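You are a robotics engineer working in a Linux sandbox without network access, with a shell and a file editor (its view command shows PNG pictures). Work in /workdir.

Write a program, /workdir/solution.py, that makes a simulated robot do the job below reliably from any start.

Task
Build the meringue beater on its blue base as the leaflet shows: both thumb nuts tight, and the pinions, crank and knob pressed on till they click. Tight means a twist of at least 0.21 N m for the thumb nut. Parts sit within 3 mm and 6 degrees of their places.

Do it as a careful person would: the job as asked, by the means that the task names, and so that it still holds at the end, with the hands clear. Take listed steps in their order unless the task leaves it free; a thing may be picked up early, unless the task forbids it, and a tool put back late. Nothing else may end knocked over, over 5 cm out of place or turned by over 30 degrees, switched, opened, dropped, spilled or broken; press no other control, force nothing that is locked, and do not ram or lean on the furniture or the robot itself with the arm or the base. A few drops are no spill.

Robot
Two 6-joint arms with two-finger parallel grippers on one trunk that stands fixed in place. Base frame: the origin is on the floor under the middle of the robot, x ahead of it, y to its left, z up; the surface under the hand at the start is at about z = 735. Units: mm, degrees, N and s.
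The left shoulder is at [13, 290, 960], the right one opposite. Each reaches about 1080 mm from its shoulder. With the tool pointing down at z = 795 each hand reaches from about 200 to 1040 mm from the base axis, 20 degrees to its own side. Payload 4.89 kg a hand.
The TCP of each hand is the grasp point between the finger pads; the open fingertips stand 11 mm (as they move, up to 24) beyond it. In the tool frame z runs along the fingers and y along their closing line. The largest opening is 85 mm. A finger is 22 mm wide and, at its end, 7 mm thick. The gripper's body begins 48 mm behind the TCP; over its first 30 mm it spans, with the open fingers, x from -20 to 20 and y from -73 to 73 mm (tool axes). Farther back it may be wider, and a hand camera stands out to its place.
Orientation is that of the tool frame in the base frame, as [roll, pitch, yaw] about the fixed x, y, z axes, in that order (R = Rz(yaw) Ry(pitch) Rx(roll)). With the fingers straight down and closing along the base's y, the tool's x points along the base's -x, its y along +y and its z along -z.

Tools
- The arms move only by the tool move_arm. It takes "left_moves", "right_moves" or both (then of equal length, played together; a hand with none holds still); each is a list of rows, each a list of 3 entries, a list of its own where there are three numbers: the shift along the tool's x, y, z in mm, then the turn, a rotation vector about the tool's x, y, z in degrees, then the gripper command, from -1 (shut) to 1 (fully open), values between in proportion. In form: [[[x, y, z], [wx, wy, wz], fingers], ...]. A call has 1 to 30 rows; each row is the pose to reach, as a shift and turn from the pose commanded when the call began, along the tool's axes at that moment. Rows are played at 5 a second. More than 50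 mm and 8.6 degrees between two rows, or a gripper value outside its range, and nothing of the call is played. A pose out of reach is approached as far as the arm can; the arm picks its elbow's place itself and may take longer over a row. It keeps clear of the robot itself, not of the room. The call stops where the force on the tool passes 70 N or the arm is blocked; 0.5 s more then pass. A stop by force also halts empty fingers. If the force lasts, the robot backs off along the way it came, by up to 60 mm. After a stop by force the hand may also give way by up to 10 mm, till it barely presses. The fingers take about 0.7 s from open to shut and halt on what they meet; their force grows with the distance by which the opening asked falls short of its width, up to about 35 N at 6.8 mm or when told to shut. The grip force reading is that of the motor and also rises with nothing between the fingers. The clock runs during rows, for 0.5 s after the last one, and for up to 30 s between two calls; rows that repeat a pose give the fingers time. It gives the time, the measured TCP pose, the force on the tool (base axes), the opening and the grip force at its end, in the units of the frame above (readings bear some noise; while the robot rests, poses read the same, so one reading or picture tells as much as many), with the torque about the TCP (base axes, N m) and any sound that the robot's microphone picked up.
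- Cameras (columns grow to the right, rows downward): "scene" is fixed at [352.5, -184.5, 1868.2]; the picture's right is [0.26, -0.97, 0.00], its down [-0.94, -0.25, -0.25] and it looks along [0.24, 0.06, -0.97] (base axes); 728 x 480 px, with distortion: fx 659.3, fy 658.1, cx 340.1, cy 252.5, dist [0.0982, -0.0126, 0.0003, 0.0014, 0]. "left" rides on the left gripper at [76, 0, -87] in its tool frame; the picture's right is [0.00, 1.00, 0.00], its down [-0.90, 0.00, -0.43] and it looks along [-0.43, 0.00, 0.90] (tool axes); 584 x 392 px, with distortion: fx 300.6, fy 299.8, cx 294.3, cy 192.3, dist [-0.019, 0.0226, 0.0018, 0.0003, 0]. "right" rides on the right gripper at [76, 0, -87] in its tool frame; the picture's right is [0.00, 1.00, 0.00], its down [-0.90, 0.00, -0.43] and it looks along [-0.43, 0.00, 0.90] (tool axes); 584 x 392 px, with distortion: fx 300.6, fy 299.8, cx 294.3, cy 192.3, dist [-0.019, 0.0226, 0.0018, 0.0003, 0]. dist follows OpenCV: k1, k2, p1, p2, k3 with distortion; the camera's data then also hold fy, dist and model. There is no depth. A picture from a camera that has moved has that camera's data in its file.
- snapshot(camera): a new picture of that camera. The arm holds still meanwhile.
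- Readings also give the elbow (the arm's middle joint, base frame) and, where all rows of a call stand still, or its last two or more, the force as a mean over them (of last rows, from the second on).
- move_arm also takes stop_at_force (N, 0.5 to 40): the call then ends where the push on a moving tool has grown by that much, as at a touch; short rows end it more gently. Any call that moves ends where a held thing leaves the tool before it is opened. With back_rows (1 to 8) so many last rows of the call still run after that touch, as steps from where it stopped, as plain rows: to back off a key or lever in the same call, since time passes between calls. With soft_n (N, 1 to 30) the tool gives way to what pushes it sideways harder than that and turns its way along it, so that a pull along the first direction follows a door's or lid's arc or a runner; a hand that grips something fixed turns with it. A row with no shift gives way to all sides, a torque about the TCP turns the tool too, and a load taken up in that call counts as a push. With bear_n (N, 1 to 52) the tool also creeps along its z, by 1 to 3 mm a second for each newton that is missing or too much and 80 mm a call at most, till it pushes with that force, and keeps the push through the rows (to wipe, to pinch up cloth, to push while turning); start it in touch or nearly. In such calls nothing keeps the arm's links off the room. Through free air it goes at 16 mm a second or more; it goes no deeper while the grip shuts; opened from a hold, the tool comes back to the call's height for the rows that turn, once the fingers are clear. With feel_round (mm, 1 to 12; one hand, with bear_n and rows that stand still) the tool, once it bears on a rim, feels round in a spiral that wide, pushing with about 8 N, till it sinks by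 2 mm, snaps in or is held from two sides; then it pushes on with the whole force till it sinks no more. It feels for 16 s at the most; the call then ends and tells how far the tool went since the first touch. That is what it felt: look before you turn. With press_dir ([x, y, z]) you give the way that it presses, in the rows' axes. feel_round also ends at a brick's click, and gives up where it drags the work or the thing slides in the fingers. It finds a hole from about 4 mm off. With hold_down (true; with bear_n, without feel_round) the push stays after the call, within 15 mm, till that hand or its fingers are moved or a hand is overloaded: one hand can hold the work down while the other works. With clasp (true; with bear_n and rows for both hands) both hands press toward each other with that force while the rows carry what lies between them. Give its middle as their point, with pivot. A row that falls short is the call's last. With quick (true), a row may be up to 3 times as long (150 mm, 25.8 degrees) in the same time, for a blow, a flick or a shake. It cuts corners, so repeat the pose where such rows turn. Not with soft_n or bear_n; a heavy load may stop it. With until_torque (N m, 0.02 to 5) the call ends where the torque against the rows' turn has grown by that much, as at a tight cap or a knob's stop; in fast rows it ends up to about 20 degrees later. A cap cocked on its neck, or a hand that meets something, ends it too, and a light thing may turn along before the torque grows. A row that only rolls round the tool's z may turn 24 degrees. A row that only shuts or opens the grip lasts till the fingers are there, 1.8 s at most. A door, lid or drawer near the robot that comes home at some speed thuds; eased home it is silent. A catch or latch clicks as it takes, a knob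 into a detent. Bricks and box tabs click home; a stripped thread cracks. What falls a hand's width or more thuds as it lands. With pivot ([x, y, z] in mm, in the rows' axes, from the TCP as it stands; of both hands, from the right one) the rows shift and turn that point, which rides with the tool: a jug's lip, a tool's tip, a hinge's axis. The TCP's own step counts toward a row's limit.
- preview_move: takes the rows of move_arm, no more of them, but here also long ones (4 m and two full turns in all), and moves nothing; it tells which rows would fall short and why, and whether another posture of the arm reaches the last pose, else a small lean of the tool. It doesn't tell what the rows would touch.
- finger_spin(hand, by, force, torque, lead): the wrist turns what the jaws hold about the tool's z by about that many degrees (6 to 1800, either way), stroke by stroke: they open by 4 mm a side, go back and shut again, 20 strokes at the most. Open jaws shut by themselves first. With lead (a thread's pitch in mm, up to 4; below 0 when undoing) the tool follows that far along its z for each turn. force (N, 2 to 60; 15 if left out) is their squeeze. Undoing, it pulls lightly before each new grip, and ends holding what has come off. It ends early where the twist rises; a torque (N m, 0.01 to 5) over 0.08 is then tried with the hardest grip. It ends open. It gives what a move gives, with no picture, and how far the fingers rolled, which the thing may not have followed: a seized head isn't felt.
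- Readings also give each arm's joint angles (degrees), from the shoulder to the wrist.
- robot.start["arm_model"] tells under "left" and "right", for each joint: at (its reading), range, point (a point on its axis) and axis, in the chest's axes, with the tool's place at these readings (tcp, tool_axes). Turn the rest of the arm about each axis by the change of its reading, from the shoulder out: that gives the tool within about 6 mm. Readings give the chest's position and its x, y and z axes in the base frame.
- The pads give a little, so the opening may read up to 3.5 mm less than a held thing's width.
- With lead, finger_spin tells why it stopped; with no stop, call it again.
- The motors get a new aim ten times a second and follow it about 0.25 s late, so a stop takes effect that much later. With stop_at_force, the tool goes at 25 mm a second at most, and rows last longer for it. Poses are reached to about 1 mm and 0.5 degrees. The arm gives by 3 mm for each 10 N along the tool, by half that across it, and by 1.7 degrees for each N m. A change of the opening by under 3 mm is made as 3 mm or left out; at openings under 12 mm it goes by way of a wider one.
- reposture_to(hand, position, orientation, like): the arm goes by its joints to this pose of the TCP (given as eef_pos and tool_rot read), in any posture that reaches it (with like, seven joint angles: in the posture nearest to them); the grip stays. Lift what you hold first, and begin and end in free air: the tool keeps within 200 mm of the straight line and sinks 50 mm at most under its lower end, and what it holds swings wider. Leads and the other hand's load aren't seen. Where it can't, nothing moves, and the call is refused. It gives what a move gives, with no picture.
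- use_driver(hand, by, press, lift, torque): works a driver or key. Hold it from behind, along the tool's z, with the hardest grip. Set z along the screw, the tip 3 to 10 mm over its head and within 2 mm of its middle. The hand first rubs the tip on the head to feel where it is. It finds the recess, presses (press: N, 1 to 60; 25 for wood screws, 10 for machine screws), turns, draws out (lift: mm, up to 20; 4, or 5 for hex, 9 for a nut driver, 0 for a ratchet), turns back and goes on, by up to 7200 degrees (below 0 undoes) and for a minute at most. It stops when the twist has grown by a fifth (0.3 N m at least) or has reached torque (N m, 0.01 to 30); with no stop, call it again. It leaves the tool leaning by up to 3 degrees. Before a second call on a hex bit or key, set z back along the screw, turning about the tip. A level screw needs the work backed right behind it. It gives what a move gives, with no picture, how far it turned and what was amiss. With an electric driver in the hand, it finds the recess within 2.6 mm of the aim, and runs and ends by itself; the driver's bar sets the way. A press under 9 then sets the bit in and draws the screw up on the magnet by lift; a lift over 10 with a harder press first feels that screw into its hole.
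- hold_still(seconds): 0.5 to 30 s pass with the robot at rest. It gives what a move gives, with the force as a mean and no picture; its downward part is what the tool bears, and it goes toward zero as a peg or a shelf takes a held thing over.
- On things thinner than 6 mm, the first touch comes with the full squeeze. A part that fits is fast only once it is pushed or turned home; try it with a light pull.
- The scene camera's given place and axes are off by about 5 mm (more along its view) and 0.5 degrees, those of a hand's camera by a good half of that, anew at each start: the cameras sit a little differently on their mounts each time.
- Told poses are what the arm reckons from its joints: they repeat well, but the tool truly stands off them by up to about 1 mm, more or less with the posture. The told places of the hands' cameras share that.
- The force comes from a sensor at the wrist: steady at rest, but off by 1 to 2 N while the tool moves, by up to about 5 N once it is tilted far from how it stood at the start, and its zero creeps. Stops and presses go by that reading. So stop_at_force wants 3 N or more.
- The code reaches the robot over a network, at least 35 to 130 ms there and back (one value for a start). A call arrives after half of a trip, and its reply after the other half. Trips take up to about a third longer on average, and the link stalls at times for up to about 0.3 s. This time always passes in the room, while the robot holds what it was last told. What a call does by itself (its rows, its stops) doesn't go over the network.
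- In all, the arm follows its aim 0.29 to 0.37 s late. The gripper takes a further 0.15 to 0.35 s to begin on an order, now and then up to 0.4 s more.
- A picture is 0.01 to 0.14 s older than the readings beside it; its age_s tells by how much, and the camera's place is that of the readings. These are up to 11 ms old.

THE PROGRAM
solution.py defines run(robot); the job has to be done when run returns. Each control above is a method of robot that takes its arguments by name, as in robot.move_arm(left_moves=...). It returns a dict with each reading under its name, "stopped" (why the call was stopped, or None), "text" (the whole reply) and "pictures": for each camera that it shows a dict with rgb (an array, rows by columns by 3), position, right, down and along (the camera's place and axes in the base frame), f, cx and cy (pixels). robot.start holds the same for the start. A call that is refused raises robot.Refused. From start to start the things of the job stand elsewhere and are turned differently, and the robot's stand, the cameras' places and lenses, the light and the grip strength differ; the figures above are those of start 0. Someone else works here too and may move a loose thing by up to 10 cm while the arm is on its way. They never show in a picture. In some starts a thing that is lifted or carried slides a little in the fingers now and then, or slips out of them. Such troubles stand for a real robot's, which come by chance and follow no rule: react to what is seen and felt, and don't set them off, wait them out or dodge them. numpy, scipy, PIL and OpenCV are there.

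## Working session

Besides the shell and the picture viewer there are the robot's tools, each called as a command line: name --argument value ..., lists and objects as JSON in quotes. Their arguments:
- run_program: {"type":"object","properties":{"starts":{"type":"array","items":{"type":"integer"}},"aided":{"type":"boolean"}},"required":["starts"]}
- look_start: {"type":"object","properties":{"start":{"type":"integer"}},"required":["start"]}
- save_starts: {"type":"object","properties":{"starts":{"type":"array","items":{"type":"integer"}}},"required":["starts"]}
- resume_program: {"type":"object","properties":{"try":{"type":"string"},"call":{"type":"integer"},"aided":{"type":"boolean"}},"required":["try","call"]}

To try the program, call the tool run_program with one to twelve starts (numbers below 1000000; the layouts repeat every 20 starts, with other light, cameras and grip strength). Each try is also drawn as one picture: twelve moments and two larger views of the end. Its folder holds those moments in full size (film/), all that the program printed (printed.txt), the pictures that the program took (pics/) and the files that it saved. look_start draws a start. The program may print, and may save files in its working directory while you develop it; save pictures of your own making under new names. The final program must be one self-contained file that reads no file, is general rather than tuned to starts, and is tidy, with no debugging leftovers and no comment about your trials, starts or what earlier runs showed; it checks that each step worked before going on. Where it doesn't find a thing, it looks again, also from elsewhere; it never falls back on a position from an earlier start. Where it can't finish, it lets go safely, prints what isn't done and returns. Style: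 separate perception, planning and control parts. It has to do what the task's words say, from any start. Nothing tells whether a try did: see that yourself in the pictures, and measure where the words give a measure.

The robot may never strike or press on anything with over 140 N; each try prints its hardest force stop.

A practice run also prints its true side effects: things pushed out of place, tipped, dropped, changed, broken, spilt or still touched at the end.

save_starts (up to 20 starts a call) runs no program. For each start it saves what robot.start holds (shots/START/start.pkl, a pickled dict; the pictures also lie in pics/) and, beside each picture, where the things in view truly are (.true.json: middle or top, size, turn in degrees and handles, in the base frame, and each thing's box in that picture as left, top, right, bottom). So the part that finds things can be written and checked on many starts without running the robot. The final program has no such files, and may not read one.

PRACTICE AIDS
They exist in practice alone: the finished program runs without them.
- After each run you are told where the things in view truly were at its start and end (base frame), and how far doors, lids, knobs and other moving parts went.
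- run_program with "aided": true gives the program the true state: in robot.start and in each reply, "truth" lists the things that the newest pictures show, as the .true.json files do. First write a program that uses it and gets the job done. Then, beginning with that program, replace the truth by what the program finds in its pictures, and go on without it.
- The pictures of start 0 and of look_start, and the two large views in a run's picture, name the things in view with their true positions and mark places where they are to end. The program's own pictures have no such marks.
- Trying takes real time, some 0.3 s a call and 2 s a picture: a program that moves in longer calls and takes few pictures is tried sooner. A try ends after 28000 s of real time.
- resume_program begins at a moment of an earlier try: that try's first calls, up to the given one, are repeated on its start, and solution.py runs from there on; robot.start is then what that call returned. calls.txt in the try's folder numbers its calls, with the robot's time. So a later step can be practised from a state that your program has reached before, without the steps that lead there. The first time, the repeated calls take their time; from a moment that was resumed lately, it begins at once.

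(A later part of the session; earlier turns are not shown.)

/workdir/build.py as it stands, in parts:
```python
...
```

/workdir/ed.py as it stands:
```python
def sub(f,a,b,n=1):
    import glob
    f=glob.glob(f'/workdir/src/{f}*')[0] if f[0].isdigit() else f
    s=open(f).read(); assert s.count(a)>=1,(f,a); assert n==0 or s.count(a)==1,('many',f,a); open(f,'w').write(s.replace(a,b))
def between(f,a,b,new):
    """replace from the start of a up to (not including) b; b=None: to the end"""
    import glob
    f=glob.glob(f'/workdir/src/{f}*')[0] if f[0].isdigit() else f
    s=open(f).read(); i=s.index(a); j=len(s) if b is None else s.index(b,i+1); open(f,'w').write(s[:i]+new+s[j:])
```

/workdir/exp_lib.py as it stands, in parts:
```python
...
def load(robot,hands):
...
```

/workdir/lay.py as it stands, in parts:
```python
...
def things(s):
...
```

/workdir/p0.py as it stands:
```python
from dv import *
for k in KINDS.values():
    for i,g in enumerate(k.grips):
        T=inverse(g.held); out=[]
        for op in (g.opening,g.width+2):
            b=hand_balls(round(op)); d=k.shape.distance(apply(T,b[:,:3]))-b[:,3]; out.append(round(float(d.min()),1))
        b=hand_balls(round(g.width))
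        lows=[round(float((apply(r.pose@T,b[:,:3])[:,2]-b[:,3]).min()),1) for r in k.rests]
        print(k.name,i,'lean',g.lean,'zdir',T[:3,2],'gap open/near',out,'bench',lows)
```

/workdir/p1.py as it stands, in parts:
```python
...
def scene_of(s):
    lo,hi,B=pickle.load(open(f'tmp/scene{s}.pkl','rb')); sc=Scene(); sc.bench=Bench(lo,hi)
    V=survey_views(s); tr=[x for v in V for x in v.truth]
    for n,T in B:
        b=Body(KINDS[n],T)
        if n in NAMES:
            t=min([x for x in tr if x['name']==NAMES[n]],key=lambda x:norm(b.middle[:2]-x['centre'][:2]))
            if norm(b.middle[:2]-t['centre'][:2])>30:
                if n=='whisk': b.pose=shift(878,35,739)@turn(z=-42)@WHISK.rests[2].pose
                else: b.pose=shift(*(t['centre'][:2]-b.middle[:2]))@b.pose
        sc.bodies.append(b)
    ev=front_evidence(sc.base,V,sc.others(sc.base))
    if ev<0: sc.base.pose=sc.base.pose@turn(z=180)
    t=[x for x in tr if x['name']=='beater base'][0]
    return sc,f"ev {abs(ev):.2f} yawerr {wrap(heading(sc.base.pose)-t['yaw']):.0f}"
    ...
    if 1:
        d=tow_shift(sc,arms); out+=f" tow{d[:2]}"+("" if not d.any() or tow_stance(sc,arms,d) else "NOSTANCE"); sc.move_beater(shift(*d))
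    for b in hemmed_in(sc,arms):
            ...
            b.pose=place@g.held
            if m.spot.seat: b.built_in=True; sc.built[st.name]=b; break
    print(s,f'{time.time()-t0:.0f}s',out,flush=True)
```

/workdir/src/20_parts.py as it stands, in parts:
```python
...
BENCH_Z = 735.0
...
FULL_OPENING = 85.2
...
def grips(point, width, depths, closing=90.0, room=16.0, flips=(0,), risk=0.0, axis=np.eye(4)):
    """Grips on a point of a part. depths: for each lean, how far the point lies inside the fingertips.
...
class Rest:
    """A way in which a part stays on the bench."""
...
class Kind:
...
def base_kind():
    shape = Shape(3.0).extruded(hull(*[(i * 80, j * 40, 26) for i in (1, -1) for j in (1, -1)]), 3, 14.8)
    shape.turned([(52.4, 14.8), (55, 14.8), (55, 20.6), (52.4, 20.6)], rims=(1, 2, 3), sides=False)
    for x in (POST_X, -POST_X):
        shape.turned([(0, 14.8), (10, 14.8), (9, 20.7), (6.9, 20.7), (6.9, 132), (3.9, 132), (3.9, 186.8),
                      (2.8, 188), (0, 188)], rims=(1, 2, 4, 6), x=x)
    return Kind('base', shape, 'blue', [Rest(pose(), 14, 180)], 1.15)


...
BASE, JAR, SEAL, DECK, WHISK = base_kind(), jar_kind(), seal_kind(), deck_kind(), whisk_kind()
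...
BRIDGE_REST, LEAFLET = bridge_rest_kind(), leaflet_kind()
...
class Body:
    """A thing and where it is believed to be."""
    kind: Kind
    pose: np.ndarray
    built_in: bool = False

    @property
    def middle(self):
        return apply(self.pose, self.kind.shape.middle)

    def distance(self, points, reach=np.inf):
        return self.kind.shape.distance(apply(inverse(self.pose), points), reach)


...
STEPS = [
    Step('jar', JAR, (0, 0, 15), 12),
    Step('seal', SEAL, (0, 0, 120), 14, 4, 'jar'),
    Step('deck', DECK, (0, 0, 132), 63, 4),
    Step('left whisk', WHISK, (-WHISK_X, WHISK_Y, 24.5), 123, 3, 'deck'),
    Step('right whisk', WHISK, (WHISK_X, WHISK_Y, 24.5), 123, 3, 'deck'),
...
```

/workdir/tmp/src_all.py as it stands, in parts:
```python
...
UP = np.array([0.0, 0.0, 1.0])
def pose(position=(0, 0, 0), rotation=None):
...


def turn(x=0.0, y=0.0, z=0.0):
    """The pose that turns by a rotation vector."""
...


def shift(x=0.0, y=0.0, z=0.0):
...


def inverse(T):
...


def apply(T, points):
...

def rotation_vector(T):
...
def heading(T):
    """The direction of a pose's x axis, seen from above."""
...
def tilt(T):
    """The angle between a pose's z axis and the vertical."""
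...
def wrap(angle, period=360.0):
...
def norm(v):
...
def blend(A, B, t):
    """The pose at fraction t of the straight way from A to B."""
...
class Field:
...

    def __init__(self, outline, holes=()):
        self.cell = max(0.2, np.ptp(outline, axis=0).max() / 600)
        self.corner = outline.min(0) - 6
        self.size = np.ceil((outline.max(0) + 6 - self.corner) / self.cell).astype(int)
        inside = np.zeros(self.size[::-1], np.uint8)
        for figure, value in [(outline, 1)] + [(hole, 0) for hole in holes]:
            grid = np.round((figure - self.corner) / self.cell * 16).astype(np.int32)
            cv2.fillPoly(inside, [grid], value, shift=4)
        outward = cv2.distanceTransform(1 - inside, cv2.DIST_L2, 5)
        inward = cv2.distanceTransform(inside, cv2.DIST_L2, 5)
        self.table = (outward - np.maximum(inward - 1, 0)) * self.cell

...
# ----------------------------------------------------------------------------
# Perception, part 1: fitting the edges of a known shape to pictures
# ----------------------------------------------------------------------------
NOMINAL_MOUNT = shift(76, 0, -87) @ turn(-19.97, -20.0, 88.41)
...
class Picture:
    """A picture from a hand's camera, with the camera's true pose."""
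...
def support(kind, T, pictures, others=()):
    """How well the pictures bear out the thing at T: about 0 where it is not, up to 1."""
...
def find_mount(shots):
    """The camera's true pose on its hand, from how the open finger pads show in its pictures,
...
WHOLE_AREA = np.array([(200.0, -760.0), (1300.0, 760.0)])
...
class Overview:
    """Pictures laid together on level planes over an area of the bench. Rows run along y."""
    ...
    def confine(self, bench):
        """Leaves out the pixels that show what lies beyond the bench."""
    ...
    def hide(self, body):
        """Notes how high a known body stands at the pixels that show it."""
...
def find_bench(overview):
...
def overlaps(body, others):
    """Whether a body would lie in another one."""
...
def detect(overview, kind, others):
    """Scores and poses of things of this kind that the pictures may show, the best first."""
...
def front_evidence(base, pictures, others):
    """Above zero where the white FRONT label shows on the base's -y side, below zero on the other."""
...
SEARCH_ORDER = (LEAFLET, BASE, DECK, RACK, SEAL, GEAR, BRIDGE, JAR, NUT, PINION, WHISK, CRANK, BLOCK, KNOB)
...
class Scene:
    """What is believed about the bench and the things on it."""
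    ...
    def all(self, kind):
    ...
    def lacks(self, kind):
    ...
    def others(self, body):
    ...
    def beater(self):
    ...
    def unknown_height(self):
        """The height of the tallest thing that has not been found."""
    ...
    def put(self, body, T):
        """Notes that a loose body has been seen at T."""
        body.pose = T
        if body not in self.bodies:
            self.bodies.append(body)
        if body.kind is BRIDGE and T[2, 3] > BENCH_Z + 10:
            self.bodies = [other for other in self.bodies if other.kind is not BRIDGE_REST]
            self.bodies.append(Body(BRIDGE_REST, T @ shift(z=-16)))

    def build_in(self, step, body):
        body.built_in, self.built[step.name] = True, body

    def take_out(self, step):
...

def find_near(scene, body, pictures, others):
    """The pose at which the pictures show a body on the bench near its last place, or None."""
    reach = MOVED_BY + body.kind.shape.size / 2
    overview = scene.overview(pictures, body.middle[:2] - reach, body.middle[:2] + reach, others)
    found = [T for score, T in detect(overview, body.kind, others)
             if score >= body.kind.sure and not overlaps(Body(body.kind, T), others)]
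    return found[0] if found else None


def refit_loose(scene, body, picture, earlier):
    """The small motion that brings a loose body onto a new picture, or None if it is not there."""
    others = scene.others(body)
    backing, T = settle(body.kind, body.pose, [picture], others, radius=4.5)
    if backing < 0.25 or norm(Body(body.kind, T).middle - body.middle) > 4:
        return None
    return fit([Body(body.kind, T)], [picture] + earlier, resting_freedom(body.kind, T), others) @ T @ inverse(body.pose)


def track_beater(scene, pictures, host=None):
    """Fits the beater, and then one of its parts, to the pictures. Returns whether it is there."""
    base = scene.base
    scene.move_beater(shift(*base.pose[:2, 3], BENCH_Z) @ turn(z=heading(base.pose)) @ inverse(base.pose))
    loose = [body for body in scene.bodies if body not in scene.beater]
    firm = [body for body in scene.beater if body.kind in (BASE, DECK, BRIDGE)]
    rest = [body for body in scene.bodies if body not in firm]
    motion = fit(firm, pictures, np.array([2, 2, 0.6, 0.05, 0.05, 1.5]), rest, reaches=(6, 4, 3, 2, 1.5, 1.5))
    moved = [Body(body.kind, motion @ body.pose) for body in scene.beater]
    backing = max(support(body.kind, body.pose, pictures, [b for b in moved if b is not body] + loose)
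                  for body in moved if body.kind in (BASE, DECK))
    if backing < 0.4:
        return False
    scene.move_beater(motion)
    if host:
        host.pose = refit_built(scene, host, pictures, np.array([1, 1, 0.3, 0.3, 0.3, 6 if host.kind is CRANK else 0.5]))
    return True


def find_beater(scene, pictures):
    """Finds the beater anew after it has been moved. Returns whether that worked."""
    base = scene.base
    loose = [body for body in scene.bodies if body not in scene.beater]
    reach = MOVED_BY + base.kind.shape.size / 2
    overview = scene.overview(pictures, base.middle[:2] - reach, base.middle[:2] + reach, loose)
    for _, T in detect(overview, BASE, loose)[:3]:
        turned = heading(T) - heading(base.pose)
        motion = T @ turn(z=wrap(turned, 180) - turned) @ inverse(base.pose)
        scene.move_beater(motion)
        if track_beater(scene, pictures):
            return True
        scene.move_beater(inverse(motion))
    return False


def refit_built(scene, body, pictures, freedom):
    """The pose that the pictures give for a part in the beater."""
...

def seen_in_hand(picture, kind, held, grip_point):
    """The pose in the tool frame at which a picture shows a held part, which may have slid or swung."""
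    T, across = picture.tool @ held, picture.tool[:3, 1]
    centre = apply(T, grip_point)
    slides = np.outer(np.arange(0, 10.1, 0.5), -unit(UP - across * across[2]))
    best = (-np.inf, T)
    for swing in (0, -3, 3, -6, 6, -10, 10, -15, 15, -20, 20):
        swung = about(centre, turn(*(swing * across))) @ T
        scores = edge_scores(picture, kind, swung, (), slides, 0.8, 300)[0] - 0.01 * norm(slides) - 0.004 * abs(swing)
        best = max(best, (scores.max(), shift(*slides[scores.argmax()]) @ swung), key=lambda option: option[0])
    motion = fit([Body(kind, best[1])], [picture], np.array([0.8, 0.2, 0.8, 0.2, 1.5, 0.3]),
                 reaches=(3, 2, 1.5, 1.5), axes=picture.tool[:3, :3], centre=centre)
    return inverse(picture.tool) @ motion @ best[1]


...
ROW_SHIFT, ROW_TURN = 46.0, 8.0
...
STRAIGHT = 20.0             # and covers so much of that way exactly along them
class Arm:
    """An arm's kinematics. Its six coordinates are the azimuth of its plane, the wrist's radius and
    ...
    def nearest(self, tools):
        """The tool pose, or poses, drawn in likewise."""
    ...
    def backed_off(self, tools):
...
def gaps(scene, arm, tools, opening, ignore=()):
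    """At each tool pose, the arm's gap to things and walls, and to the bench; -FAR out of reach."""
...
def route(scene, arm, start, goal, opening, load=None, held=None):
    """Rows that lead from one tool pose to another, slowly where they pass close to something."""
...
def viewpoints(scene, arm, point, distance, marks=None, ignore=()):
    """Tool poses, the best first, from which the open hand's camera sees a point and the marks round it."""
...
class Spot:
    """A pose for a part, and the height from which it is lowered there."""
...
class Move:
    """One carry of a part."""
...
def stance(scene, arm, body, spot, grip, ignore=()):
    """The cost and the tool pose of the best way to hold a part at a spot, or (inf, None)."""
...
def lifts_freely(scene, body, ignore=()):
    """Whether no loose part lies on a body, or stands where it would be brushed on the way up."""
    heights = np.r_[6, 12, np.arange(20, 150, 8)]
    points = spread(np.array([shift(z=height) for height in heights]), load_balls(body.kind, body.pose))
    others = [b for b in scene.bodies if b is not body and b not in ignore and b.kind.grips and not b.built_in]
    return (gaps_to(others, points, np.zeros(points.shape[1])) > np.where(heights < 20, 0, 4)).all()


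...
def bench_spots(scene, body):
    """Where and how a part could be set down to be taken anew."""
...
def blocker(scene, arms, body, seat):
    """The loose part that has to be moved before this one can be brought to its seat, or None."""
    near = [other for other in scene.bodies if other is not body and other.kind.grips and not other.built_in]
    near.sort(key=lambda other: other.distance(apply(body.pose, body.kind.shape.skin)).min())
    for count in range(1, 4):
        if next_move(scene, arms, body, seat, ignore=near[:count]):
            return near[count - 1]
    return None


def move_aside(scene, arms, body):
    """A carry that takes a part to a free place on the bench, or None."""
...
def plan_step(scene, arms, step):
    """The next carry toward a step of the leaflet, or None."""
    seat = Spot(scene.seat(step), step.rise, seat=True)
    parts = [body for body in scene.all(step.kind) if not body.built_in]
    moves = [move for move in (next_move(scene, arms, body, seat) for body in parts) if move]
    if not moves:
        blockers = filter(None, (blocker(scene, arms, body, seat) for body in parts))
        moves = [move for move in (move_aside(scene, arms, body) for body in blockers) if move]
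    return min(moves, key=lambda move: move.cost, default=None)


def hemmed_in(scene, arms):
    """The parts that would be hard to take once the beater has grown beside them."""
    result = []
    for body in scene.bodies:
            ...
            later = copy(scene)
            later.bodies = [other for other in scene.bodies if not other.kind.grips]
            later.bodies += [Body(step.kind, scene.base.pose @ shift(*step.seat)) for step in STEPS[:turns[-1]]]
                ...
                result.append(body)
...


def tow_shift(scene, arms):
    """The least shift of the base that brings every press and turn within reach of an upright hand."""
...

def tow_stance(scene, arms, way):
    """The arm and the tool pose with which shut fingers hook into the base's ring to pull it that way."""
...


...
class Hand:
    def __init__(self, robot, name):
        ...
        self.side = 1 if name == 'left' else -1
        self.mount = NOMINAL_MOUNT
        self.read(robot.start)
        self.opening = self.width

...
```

```bash
cd /workdir && python3 - <<'E'
from ed import *
sub('20',"""    return Kind('base', shape, 'blue', [Rest(pose(), 14, 180)], 1.15)
""","""    by_ring = [grip for y in (53.2, -53.2) for grip in grips((0, y, 19), 3.6, {0: 2.8}, room=13, flips=(0, 180))]
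    return Kind('base', shape, 'blue', [Rest(pose(), 14, 180)], 1.15, grips=by_ring)
""")
sub('20',"""    def distance(self, points, reach=np.inf):
        return self.kind""","""    @property
    def loose(self):
        \"\"\"Whether it is a part that still waits to be built in.\"\"\"
        return bool(self.kind.grips) and not self.built_in

    def distance(self, points, reach=np.inf):
        return self.kind""")
sub('37','''        body.pose = T
        if body not in''','''        body.pose, body.built_in = T, body.kind is BASE
        if body not in''')
sub('37','Notes that a loose body has been seen at T','Notes that a body has been seen on the bench at T')
sub('45','b not in ignore and b.kind.grips and not b.built_in]','b not in ignore and b.loose]')
sub('45','other is not body and other.kind.grips and not other.built_in]','other is not body and other.loose]')
sub('45','if not body.built_in]','if body.loose]')
sub('45','if not other.kind.grips]','if not other.loose]')
between('45','def tow_stance',None,'''def plan_tow(scene, arms, way):
    """How the base is taken by its ring and drawn along the bench, or None."""
    base, moves = scene.base, []
    goal = Spot(shift(*way) @ base.pose, rise=0)
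    for arm, grip in product(arms, BASE.grips):
        cost, pick = stance(scene, arm, base, Spot(base.pose), grip)
        moves.append(Move(cost + stance(scene, arm, base, goal, grip)[0], base, arm, grip, pick, goal))
    return min((move for move in moves if np.isfinite(move.cost)), key=lambda move: move.cost, default=None)


def plan_finish(scene, arms, body, grip):
    """The arm and the tool pose with which a part in the beater is pressed or screwed, or None."""
    moves = []
    for arm in arms:
        cost, tool = stance(scene, arm, body, Spot(body.pose), grip)
        moves.append(Move(cost, body, arm, grip, tool, Spot(body.pose)))
    return min((move for move in moves if np.isfinite(move.cost)), key=lambda move: move.cost, default=None)
''')
sub('p1.py','tow_stance','plan_tow')
sub('p1.py','sc.bodies.append(b)',"sc.bodies.append(b); b.built_in=n=='base'")
sub('p1.py',"if m.spot.seat: b.built_in=True; sc.built[st.name]=b; break","""if m.spot.seat:
                sc.build_in(st,b); g=st.press or st.screw
                if g and not plan_finish(sc,arms,b,g): out+=f' NOFINISH {st.name}'
                break""")
E
cat > src/50_control.py <<'E'
# ----------------------------------------------------------------------------
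# Control: one arm with its gripper and camera
# ----------------------------------------------------------------------------

ROWS_PER_CALL = 30
TOUCH = 6.0                 # N; a guarded move ends at this push
PRESS_FORCES = (20, 30, 40, 47, 52)
NUT_TORQUE, NUT_PITCH = 0.3, 1.25


class Trouble(Exception):
    """Something did not go as planned."""


class Hand:
    def __init__(self, robot, name, side):
        self.robot, self.name, self.arm = robot, name, Arm(side)
        self.mount = NOMINAL_MOUNT
        self.load = self.grip = self.held = None
        self.clicks = 0
        self.read(robot.start)
        self.opening = FULL_OPENING

    def read(self, reply):
        angles = reply[f'{self.name}_tool_rot']
        self.tool = pose(reply[f'{self.name}_eef_pos'], Rotation.from_euler('xyz', angles, degrees=True).as_matrix())
        self.width = reply[f'{self.name}_width']
        self.force = np.array(reply[f'{self.name}_ft_force'])
        self.stopped = reply.get('stopped')
        self.clicks += any(sound in str(reply.get('heard')) for sound in ('snap', 'click'))
        if self.load:
            self.load.pose = self.tool @ self.held

    def holds(self, grip):
        return max(grip.width - 4, 1) < self.width < grip.width + 3

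    def play(self, poses, **options):
        """Moves through closely spaced poses. Returns whether it got to the last one."""
        fingers = float(np.clip(2 * self.opening / FULL_OPENING - 1, -1, 1))
        for first in range(0, len(poses), ROWS_PER_CALL):
            steps = [inverse(self.tool) @ T for T in poses[first:first + ROWS_PER_CALL]]
            rows = [[step[:3, 3].tolist(), rotation_vector(step).tolist(), fingers] for step in steps]
            self.read(self.robot.move_arm(**{f'{self.name}_moves': rows}, **options))
            if self.load and not self.holds(self.grip):
                raise Trouble(f'the {self.load.kind.name} slipped out of the fingers')
            if self.stopped:
                return False
        return True

    def rows_to(self, target, step):
        way = inverse(self.tool) @ target
        count = int(max(norm(way[:3, 3]) / step, norm(rotation_vector(way)) / ROW_TURN)) + 1
        return [blend(self.tool, target, (k + 1) / count) for k in range(count)]

    def off(self, target):
        return norm((target - self.tool)[:3, 3])

    def follow(self, rows):
        """Moves through rows that should touch nothing."""
        if not self.play(rows + rows[-1:]) or self.off(rows[-1]) > 4:
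            raise Trouble(f'the {self.name} hand was held up on its way')

    def move(self, target, step=8.0):
        self.follow(self.rows_to(target, step))

    def feel(self, target, step=4.0, force=TOUCH):
        """Moves straight toward a pose until it touches something. Returns how far short it stays."""
        self.play(self.rows_to(target, step) + [target], stop_at_force=force)
        return self.off(target)

    def bear(self, force, rows=6, **options):
        """Pushes straight down with a force."""
        self.play([self.tool] * rows, bear_n=force, press_dir=(-UP @ self.tool[:3, :3]).tolist(), **options)

    def set_jaws(self, opening):
        if abs(opening - self.opening) > 1:
            self.opening = opening
            self.play([self.tool] * 3)

    def take(self, body, grip):
        """Shuts the fingers on a body, which centres it between them."""
        held = inverse(self.tool) @ body.pose
        self.set_jaws(0)
        if not self.holds(grip):
            raise Trouble(f'the fingers missed the {body.kind.name}')
        x, _, z = apply(held, grip.point) - apply(grip.held, grip.point)
        self.load, self.grip, self.held = body, grip, shift(x, 0, z) @ grip.held

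    def let_go(self):
        self.load = None
        self.set_jaws(self.grip.opening)

    def press_home(self):
        """Pushes harder and harder until something clicks. Returns whether it did."""
        clicks = self.clicks
        for force in PRESS_FORCES:
            if self.clicks == clicks:
                self.bear(force, rows=8)
        return self.clicks > clicks

    def spin(self, degrees):
        """Screws down what lies between the fingers. Returns whether it came tight."""
        self.read(self.robot.finger_spin(hand=self.name, by=degrees, force=15, torque=NUT_TORQUE, lead=NUT_PITCH))
        self.opening = self.width
        return 'torque' in (self.stopped or '')

    def shoot(self):
        data = self.robot.snapshot(camera=self.name)['pictures'][self.name]
        return Picture(data, self.tool, self.mount, self.width)
E
cat > src/60_job.py <<'E'
# ----------------------------------------------------------------------------
# The job: look, take, set in, check
# ----------------------------------------------------------------------------

SURVEY_X, SURVEY_Y, SURVEY_Z = (400, 620, 840), 230, 1060
ATTEMPTS = 12


class Job:
    def __init__(self, robot):
        self.robot, self.scene = robot, Scene()
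        self.hands = [Hand(robot, 'left', 1), Hand(robot, 'right', -1)]
        self.arms = [hand.arm for hand in self.hands]
        self.surveys = 0
        self.done = []

    # -- getting about --

    def hand_of(self, move):
        return self.hands[self.arms.index(move.arm)]

    def travel(self, hand, goal, opening):
        if opening < hand.opening:
            hand.set_jaws(opening)
        rows = route(self.scene, hand.arm, hand.tool, goal, hand.width, hand.load, hand.held)
        if rows is None:
            raise Trouble(f'the {hand.name} hand has no free way')
        hand.follow(rows)
        hand.set_jaws(opening)

    def park(self, hand):
        home = shift(310, 450 * hand.arm.side, 1080) @ turn(y=180)
        if hand.off(home) > 10:
            self.travel(hand, home, FULL_OPENING)

    def go(self, hand, goal, opening):
        """Brings a hand to a pose, once the other one is out of its way."""
        for other in self.hands:
            if other is not hand:
                self.park(other)
        self.travel(hand, goal, opening)

    def back_off(self, hand):
        """Draws the open hand back along its fingers."""
        away = hand.arm.backed_off(hand.tool)
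        hand.play(hand.rows_to(hand.arm.nearest(hand.tool @ shift(z=-STRAIGHT)), 5))
        hand.move(away, 12)

    # -- looking --

    def look(self, body, distance, hand=None, count=1):
        """Pictures of a body from about that distance, from different sides."""
        marks = apply(body.pose, body.kind.shape.skin[::len(body.kind.shape.skin) // 30 + 1])
        ignore = self.scene.beater if body.built_in else [body]
        options = [(cost, each, tool) for each in ([hand] if hand else self.hands)
                   for cost, tool in viewpoints(self.scene, each.arm, body.middle, distance, marks, ignore)]
        pictures = []
        for _, each, tool in sorted(options, key=lambda option: option[0]):
            eye = (tool @ each.mount)[:3, 3]
            if len(pictures) < count and all(norm(eye - picture.eye) > 0.4 * distance for picture in pictures):
                if route(self.scene, each.arm, each.tool, tool, FULL_OPENING):
                    self.go(each, tool, FULL_OPENING)
                    pictures.append(each.shoot())
        if not pictures:
            raise Trouble(f'no camera gets a view of the {body.kind.name}')
        return pictures

    def locate(self, body, hand=None):
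        """Looks closely at a body on the bench, and round about if it has gone. Returns the pictures."""
        near = 130 + 0.55 * body.kind.shape.size
        for distance, count in ((near, 2), (300, 2), (near, 2)):
            pictures = self.look(body, distance, hand, count)
            T, before = find_near(self.scene, body, pictures, self.scene.others(body)), body.middle
            if T is not None:
                self.scene.put(body, T)
                if distance == near and norm(body.middle - before) < 40:
                    return pictures
            elif distance != near:
                break
        self.scene.forget(body)
        raise Trouble(f'the {body.kind.name} is not where it was')

    def bench_pictures(self):
        """Pictures of the whole bench from above, with the hands turned differently each time."""
        roll, pictures = (0, 60, -60)[self.surveys % 3], []
        self.surveys += 1
        for hand in self.hands:
            shots = []
            for x in SURVEY_X:
                tool = shift(x, SURVEY_Y * hand.arm.side, SURVEY_Z) @ turn(z=roll * hand.arm.side) @ turn(y=180)
                self.go(hand, hand.arm.nearest(tool), FULL_OPENING)
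                shots.append(hand.shoot())
            pictures += hand.calibrate(shots)
        return pictures

    def survey(self):
        """Looks for everything that is lacking."""
        scene = self.scene
        scene.floor = BENCH_Z + scene.unknown_height()
        try:
            pictures = self.bench_pictures()
            for body in take_stock(scene, pictures):
                if scene.lacks(body.kind) and not overlaps(body, scene.bodies):
                    T = find_near(scene, body, self.look(body, 230, count=2), scene.bodies)
                    if T is not None:
                        scene.put(body, T)
        finally:
            scene.floor = BENCH_Z
        return pictures

    def find_beater(self, hand=None):
        """Finds the beater after it has been moved."""
        pictures = self.look(self.scene.base, 330, hand, count=2)
        if not (track_beater(self.scene, pictures) or find_beater(self.scene, pictures)):
            raise Trouble('the beater is not where it was')
        return pictures

    def sight(self, hand, step=None):
        """Checks, from where the hand is, how its load and the beater stand."""
        picture, scene = hand.shoot(), self.scene
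        if hand.load:
            hand.held = seen_in_hand(picture, hand.load.kind, hand.held, hand.grip.point)
            hand.load.pose = hand.tool @ hand.held
        if step and not track_beater(scene, [picture], scene.built.get(step.host)):
            if not find_beater(scene, [picture]):
                raise Trouble('the beater is not where it was')
        return picture

    # -- handling --

    def grasp(self, hand, move):
        """Finds the body of a planned move precisely and shuts the hand on it."""
        scene, body, grip = self.scene, move.body, move.grip
        pictures = self.locate(body, hand)
        pick = stance(scene, hand.arm, body, Spot(body.pose), grip)[1]
        if pick is None or body.loose and not lifts_freely(scene, body):
            raise Trouble(f'the {body.kind.name} cannot be taken that way')
        self.go(hand, hand.arm.backed_off(pick), grip.opening)
        motion = refit_loose(scene, body, hand.shoot(), pictures)
        if motion is None:
            raise Trouble(f'the {body.kind.name} has moved')
        body.pose, pick = motion @ body.pose, motion @ pick
        self.close_in(hand, pick, grip)
        hand.take(body, grip)

    def close_in(self, hand, tool, grip):
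        """Brings the open fingers round a part, feeling its way."""
        hand.grip = grip
        if hand.feel(tool @ shift(z=-STRAIGHT), 5) > 3 or hand.feel(tool, 3) > 2.5:
            raise Trouble('the fingers met something on their way in')

    def carry(self, move, step=None):
        """Takes a part and sets it down on the bench or into the beater."""
        hand = self.hand_of(move)
        self.grasp(hand, move)
        hand.move(hand.arm.nearest(shift(z=20) @ hand.tool), 4)
        if move.spot.seat:
            self.set_in(hand, step)
        else:
            self.set_down(hand, move.spot)

    def hover(self, hand, spot, height):
        """Brings the load over a spot. Returns the turn about its axis with which it goes there."""
        tool = stance(self.scene, hand.arm, hand.load, spot, hand.grip)[1]
        if tool is None:
            raise Trouble(f'the {hand.load.kind.name} cannot be set down that way')
        aim = tool @ hand.grip.held
        self.go(hand, hand.arm.nearest(shift(z=height) @ aim @ inverse(hand.held)), 0)
        return inverse(spot.pose) @ aim

    def set_down(self, hand, spot):
        body = hand.load
        aim = spot.pose @ self.hover(hand, spot, 45)
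        self.sight(hand)
        hand.feel(shift(z=8) @ aim @ inverse(hand.held), 5)
        hand.feel(shift(z=-3) @ aim @ inverse(hand.held), 1.5, 4)
        if body.pose[2, 3] > aim[2, 3] + 5:
            raise Trouble('something lies where the part was to be set down')
        hand.let_go()
        self.scene.put(body, aim)
        self.back_off(hand)

    def set_in(self, hand, step):
        """Lowers the held part onto its seat and lets go of it."""
        scene, body = self.scene, hand.load
        for _ in range(3):
            seat = scene.seat(step)
            spin = self.hover(hand, Spot(seat, step.rise, seat=True), max(step.rise + 22, 205 - step.seat[2]))
            self.sight(hand, step)
            if norm((scene.seat(step) - seat)[:3, 3]) < 10:
                break
        for _ in range(3):
            if self.lower(hand, step, spin):
                break
        else:
            raise Trouble(f'the {step.name} does not go in')
        hand.let_go()
        scene.build_in(step, body)
        self.back_off(hand)

    def lower(self, hand, step, spin):
        """One go at sinking the held part from just above the beater. Returns whether it sank."""
        def tool(height):
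            return shift(z=height) @ self.scene.seat(step) @ spin @ inverse(hand.held)

        def sunk():
            return (hand.load.pose - self.scene.seat(step))[2, 3] < step.slack

        hand.feel(tool(step.rise), 5)
        self.sight(hand, step)
        hand.feel(tool(step.rise - 3))
        hand.feel(tool(-3), 2 if step.rise < 70 else 4)
        if not sunk():
            hand.bear(10)
        if not sunk():
            hand.bear(10, feel_round=3)
        if not sunk():
            hand.feel(shift(z=step.rise - (hand.load.pose - self.scene.seat(step))[2, 3]) @ hand.tool, 3, 15)
        return sunk()

    def check_seated(self, hand, step, slack):
        """Looks whether a step's part sits in its place, at most `slack` too high."""
        scene, body = self.scene, self.scene.built[step.name]
        if seated(scene, step, [hand.shoot()], slack):
            return
        pictures = self.look(body, 150 + 0.55 * body.kind.shape.size, hand, count=2)
        if not track_beater(scene, pictures):
            pictures = self.find_beater(hand)
        if not seated(scene, step, pictures, slack):
            scene.take_out(step)
            raise Trouble(f'the {step.name} does not sit in its place')

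    def reach_for(self, step, grip):
        """Brings a hand to just above a step's part. Returns the hand and its pose on the part."""
        body = self.scene.built[step.name]
        move = plan_finish(self.scene, self.arms, body, grip)
        if move is None:
            raise Trouble(f'no hand reaches the {step.name}')
        hand, before = self.hand_of(move), body.pose
        self.go(hand, hand.arm.backed_off(move.pick), grip.opening)
        self.sight(hand, step)
        if norm((body.pose - before)[:3, 3]) > 10:
            raise Trouble('the beater has moved')
        return hand, shift(*(body.pose - before)[:3, 3]) @ move.pick

    def press(self, step):
        hand, tool = self.reach_for(step, step.press)
        hand.feel(tool @ shift(z=-10), 5)
        hand.feel(tool @ shift(z=6), 1.5)
        if hand.off(tool) > 5:
            raise Trouble(f'the fingertips missed the {step.name}')
        clicked = hand.press_home()
        self.back_off(hand)
        if not clicked:
            raise Trouble(f'the {step.name} did not click')
        return hand

    def screw(self, step):
        hand, tool = self.reach_for(step, step.screw)
        self.close_in(hand, tool, step.screw)
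        for _ in range(6):
            tight = hand.spin(720)
            if tight:
                break
        body = self.scene.built[step.name]
        body.pose = shift(z=(hand.tool - tool)[2, 3]) @ body.pose
        self.back_off(hand)
        if not tight:
            raise Trouble(f'the {step.name} did not come tight')
        return hand

    # -- the steps --

    def take_stock(self):
        """Finds all things, and which side of the base is its front."""
        pictures = self.survey()
        for _ in range(2):
            if any(self.scene.lacks(kind) for kind in SEARCH_ORDER):
                pictures += self.survey()
        if self.scene.lacks(BASE):
            raise Trouble('the base is not to be found')
        base = self.scene.base
        evidence = front_evidence(base, pictures, self.scene.others(base))
        if abs(evidence) < 0.2:
            evidence += front_evidence(base, self.look(base, 240, count=3), self.scene.others(base))
        if evidence < 0:
            base.pose = base.pose @ turn(z=180)

    def bring_within_reach(self):
        """Draws the base nearer where the hands could not press or screw on it."""
        way = tow_shift(self.scene, self.arms)
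        if not way.any():
            return
        move = plan_tow(self.scene, self.arms, way)
        if move is None:
            raise Trouble('the base cannot be drawn nearer')
        hand = self.hand_of(move)
        self.grasp(hand, move)
        hand.feel(shift(*way) @ hand.tool, 3, 20)
        hand.let_go()
        self.back_off(hand)
        self.find_beater(hand)

    def make_room(self):
        """Moves the parts that the growing beater would hem in."""
        for body in hemmed_in(self.scene, self.arms):
            move = move_aside(self.scene, self.arms, body)
            if move:
                self.carry(move)

    def fit_part(self, step):
        """Does one step of the leaflet."""
        scene = self.scene
        for _ in range(6):
            if step.name in scene.built:
                break
            move = plan_step(scene, self.arms, step)
            if move is None and scene.lacks(step.kind):
                self.survey()
            elif move is None:
                self.locate(next(body for body in scene.all(step.kind) if body.loose))
            else:
                self.carry(move, step)
                if move.spot.seat:
                    self.check_seated(self.hand_of(move), step, step.slack + 1)
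        if step.name not in scene.built:
            raise Trouble(f'the {step.kind.name} cannot be found or taken')
        if step.press or step.screw:
            self.check_seated(self.press(step) if step.press else self.screw(step), step, 2)
        self.done.append(step)

    def recover(self):
        """Leaves both hands empty and clear of things."""
        for hand in self.hands:
            body = hand.load
            if body and body.loose and hand.holds(hand.grip):
                hand.feel(hand.arm.nearest(shift(z=25) @ hand.tool), 4, 15)
                for spot in bench_spots(self.scene, body):
                    if hand.load and stance(self.scene, hand.arm, body, spot, hand.grip)[1] is not None:
                        self.set_down(hand, spot)
            if hand.load:
                hand.let_go()
                self.scene.put(body, fallen(body))
            if min(gaps(self.scene, hand.arm, hand.tool[None], hand.width))[0] < 15:
                if hand.grip:
                    hand.set_jaws(max(hand.grip.opening, hand.opening))
                self.back_off(hand)
            if body and body.loose:
                self.locate(body, hand)

    def persist(self, action, *arguments):
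        """Tries an action again and again, tidying up after each trouble."""
        for attempt in range(ATTEMPTS):
            try:
                if attempt:
                    self.recover()
                return action(*arguments)
            except (Trouble, self.robot.Refused) as trouble:
                reason = str(trouble)
                print(f'Trouble: {reason}')
        raise Trouble(reason)

    def build(self):
        for preparation in (self.take_stock, self.bring_within_reach, self.make_room):
            self.persist(preparation)
        for step in STEPS:
            self.persist(self.fit_part, step)

    def stand_clear(self):
        self.recover()
        for hand in self.hands:
            self.park(hand)


def run(robot):
    job = Job(robot)
    for stage in (job.build, lambda: job.persist(job.stand_clear)):
        try:
            stage()
        except Trouble as trouble:
            print(f'Gave up: {trouble}')
    missing = [step.name for step in STEPS if step not in job.done]
    print(f'Not done: {", ".join(missing)}.' if missing else 'The beater is built.')
E
python3 - <<'E'
from ed import *
sub('50','''        self.mount = NOMINAL_MOUNT
''','''        self.mount, self.mount_quality = NOMINAL_MOUNT, 0.0
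''')
open('src/50_control.py','a').write('''
    def calibrate(self, pictures):
        """Learns how the camera sits from pictures of the open hand, and returns them corrected."""
        mount, quality = find_mount([picture.data for picture in pictures])
        if quality > self.mount_quality:
            self.mount, self.mount_quality = mount, quality
        return [Picture(picture.data, picture.tool, self.mount, picture.opening) for picture in pictures]
''')
sub('37','''    def build_in''','''    def forget(self, body):
        if body.loose:
            self.bodies.remove(body)

    def build_in''')
sub('37','''def find_near(''','''def take_stock(scene, pictures):
    """Adds to the scene the lacking things that the pictures show clearly. Returns the doubtful sightings."""
    if scene.lacks(LEAFLET):
        scene.bench = find_bench(Overview(pictures, *WHOLE_AREA))
    overview, doubtful = scene.overview(pictures, *WHOLE_AREA, scene.bodies), []
    for kind in SEARCH_ORDER:
        known = list(scene.bodies)
        for score, T in detect(overview, kind, known) if scene.lacks(kind) else ():
            body = Body(kind, T)
            if scene.lacks(kind) and not overlaps(body, scene.bodies):
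                if score >= kind.sure:
                    scene.put(body, T)
                elif score >= 0.6 * kind.sure and sum(other.kind is kind for other in doubtful) < 4:
                    doubtful.append(body)
        for body in scene.bodies:
            if body not in known:
                overview.hide(body)
        if kind is LEAFLET and not scene.lacks(LEAFLET):
            overview.confine(scene.bench)
    return doubtful


def find_near(''')
sub('37','''def seen_in_hand''','''def seated(scene, step, pictures, slack):
    """Whether the pictures show a step's part in its place, at most `slack` too high."""
    body, seat = scene.built[step.name], scene.seat(step)
    body.pose = refit_built(scene, body, pictures, np.array([1, 1, 2, 1, 1, 2]))
    x, y, z = (body.pose - seat)[:3, 3]
    backing = support(body.kind, body.pose, pictures, scene.others(body))
    return np.hypot(x, y) < 3 and -2 < z < slack and tilt(body.pose) < 5 and backing > 0.2


def fallen(body):
    """A first guess at the pose of a body that has left the hand."""
    rest = max(body.kind.rests, key=lambda rest: rest.pose[2, :3] @ body.pose[2, :3])
    return shift(*body.middle[:2], BENCH_Z) @ rest.pose


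def seen_in_hand''')
E
cat > hooks.py <<'E'
# ---- dev instrumentation (appended by build.py; never in the final file)
import pickle, time as _time, os, traceback
np.set_printoptions(precision=1,suppress=True,linewidth=200)
_log=open('log.txt','w'); _S={'t':0,'n':0,'job':None}
def log(*a): print(f"{_S['t']:6.1f}",*a,file=_log,flush=True)
def _wrap(owner,name,after=None,before=None):
    f=getattr(owner,name) if owner else globals()[name]
    def g(*a,**k):
        c=before(*a,**k) if before else None
        r=f(*a,**k)
        if after: after(r,c,*a,**k)
        return r
    setattr(owner,name,g) if owner else globals().__setitem__(name,g)
def _pz(T): return f"{T[:3,3]-(0,0,735)} h{heading(T):.1f} t{tilt(T):.1f}"
def _read(r,c,h,reply):
    _S['t']=reply['time']; h.reply=reply
    if reply.get('heard'): log('   HEARD',reply['heard'])
    s=reply.get('stopped')
    if s and 'changed by as much' not in s: log('   STOP',s[:160],reply.get('stops so far',''))
    if 'fingers rolled' in reply: log('   spun',reply['fingers rolled'],reply.get('strokes'),h.tool[:3,3],rotation_vector(h.tool@turn(y=180)))
_wrap(Hand,'read',_read)
def _st(h): return f"{h.name[0]} {h.tool[:3,3]} w{h.width} F{h.force}"+(f" load {_pz(h.load.pose)}" if h.load else '')
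_wrap(Hand,'feel',lambda r,c,h,*a,**k: h.stopped and log(f'   touch short {r:.1f}',_st(h)))
_wrap(Hand,'bear',lambda r,c,h,f,*a,**k: log(f'   bear {f} {k}',_st(h),h.reply['text'].split('\n')[-1][:150] if 'feel_round' in k else ''))
_wrap(Hand,'take',lambda r,c,h,b,g: log(f'  took {b.kind.name} lean {g.lean}',_st(h)))
_wrap(Hand,'let_go',before=lambda h: log('  let go',_st(h)))
_wrap(Hand,'calibrate',lambda r,c,h,p: log('mount',h.name,h.mount[:3,3],round(h.mount_quality,2)))
def _shoot(h):
    r=h.robot.snapshot(camera=h.name); d=r['pictures'][h.name]; p=Picture(d,h.tool,h.mount,h.width); p.n=_S['n']; _S['n']+=1
    sc=_S['job'].scene; _S['truth']=r.get('truth')
    pickle.dump({'png':cv2.imencode('.png',d['rgb'])[1],'data':{k:v for k,v in d.items() if k!='rgb'},'tool':h.tool,'mount':h.mount,'width':h.width,'hand':h.name,'t':_S['t'],'truth':r.get('truth'),
      'bodies':[(b.kind.name,b.pose,b.built_in) for b in sc.bodies],'built':{k:sc.bodies.index(b) for k,b in sc.built.items()},'bench':(sc.bench.low,sc.bench.high),'load':sc.bodies.index(h.load) if h.load else None,'held':h.held},open(f'p{p.n:03d}.pkl','wb'))
    _S['last']=p.n; return p
Hand.shoot=_shoot
def _P(): return f"p{_S['last']}"
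_wrap(None,'detect',lambda r,c,o,k,others: log(f'   {_P()} detect',k.name,[(round(s,2),Body(k,T).middle[:2].round().astype(int).tolist()) for s,T in r[:3]]))
_wrap(None,'refit_loose',lambda r,c,sc,b,*a: log(f'   {_P()} refit',None if r is None else (apply(r,b.middle)-b.middle,rotation_vector(r)),_pz(b.pose)))
_wrap(None,'seen_in_hand',lambda r,c,p,k,held,pt: log(f'   {_P()} in hand',apply(r,pt)-apply(held,pt),rotation_vector(r@inverse(held)),f'sup {support(k,p.tool@r,[p]):.2f}'))
_wrap(None,'track_beater',lambda r,c,sc,p,host=None: log(f'   {_P()} track',r,_pz(sc.base.pose),('host '+_pz(inverse(sc.base.pose@shift(z=-735))@host.pose)) if host else ''))
_wrap(None,'find_beater',lambda r,c,sc,p: log(f'   {_P()} FIND BEATER',r,_pz(sc.base.pose)))
def _seated(r,c,sc,st,p,slack):
    b=sc.built[st.name]; log(f'  {_P()} seated',st.name,bool(r),(b.pose-sc.seat(st))[:3,3],f'tilt {tilt(b.pose):.1f} yaw {wrap(heading(b.pose)-heading(sc.base.pose)):.1f} sup {support(b.kind,b.pose,p,sc.others(b)):.2f}')
_wrap(None,'seated',_seated)
_wrap(None,'front_evidence',lambda r,c,*a: log('front',round(r,2)))
_wrap(None,'tow_shift',lambda r,c,*a: log('tow',r))
_wrap(Job,'__init__',lambda r,c,j,robot: _S.update(job=j))
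_wrap(Job,'carry',before=lambda j,m,*a: log(f"CARRY {m.body.kind.name} {'LR'[m.arm.side<0]} lean {m.grip.lean} cost {m.cost:.0f} from {m.body.middle[:2]} to",'seat' if m.spot.seat else _pz(m.spot.pose)))
_wrap(Job,'press',before=lambda j,s: log('PRESS',s.name))
_wrap(Job,'screw',before=lambda j,s: log('SCREW',s.name))
_wrap(Job,'recover',before=lambda j: log('recover'))
_wrap(Trouble,'__init__',before=lambda e,m: log('TROUBLE',m))
_run=run
def run(robot):
    t=_time.process_time()
    try: _run(robot)
    except Exception: log(traceback.format_exc()); print(traceback.format_exc()[-700:])
    print(f"sim {_S['t']:.0f}s cpu {_time.process_time()-t:.0f}s pics {_S['n']}"); log('END')
E
python3 build.py hooks.py; python3 p0.py | grep base;  python3 p1.py 6 11 13 18
```

```text
2130 lines
base 0 lean 0 zdir [ 0.  0. -1.] gap open/near [1.3, 0.7] bench [16.2]
base 1 lean 0 zdir [-0.  0. -1.] gap open/near [1.3, 0.7] bench [16.2]
base 2 lean 0 zdir [ 0.  0. -1.] gap open/near [1.3, 0.7] bench [16.2]
base 3 lean 0 zdir [-0.  0. -1.] gap open/near [1.3, 0.7] bench [16.2]
6 26s  tow[-4.  0.] NOFINISH left pinion NOFINISH right pinion crank:R40c16 knob:L40c11
11 28s  tow[-24.25 -14.  ] seal:L15c12 whisk:L30c9 whisk:R30c12 NOFINISH left pinion pinion:R30c14 NOFINISH right pinion crank>bench:R40c21 knob:L55c13
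13 19s  tow[-48.   0.] whisk>bench:L87c25 whisk:R30c11 NOFINISH left pinion pinion:L15c8 NOFINISH right pinion gear:R15c6 nut:L15c9 knob:L40c11
18 20s  tow[-19.32  -5.18] whisk:L15c6 whisk:L15c7 NOFINISH left pinion NOFINISH right pinion crank>bench:R22c32 crank>bench:R40c20 knob:R40c11
```

```bash
cd /workdir && python3 - <<'E'
from ed import *
between('45','def plan_finish',None,'''def plan_finish(scene, arms, step):
    """The arm and the tool pose with which a step's part is pressed or screwed, or None."""
    body, grip, moves = scene.built[step.name], step.press or step.screw, []
    spot = Spot(shift(*body.pose[:3, 3]) @ turn(z=heading(body.pose)))
    for arm in arms:
        cost, tool = stance(scene, arm, body, spot, grip, [scene.built.get(step.host)])
        moves.append(Move(cost, body, arm, grip, tool, spot))
    return min((move for move in moves if np.isfinite(move.cost)), key=lambda move: move.cost, default=None)
''')
sub('60','def reach_for(self, step, grip):','def reach_for(self, step):')
sub('60','plan_finish(self.scene, self.arms, body, grip)','plan_finish(self.scene, self.arms, step)')
sub('60','hand.arm.backed_off(move.pick), grip.opening)\n        self.sight','hand.arm.backed_off(move.pick), move.grip.opening)\n        self.sight')
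sub('60','self.reach_for(step, step.press)','self.reach_for(step)')
sub('60','self.reach_for(step, step.screw)','self.reach_for(step)')
sub('p1.py','plan_finish(sc,arms,b,g)','plan_finish(sc,arms,st)')
E
python3 build.py hooks.py
```

```text
2131 lines
```

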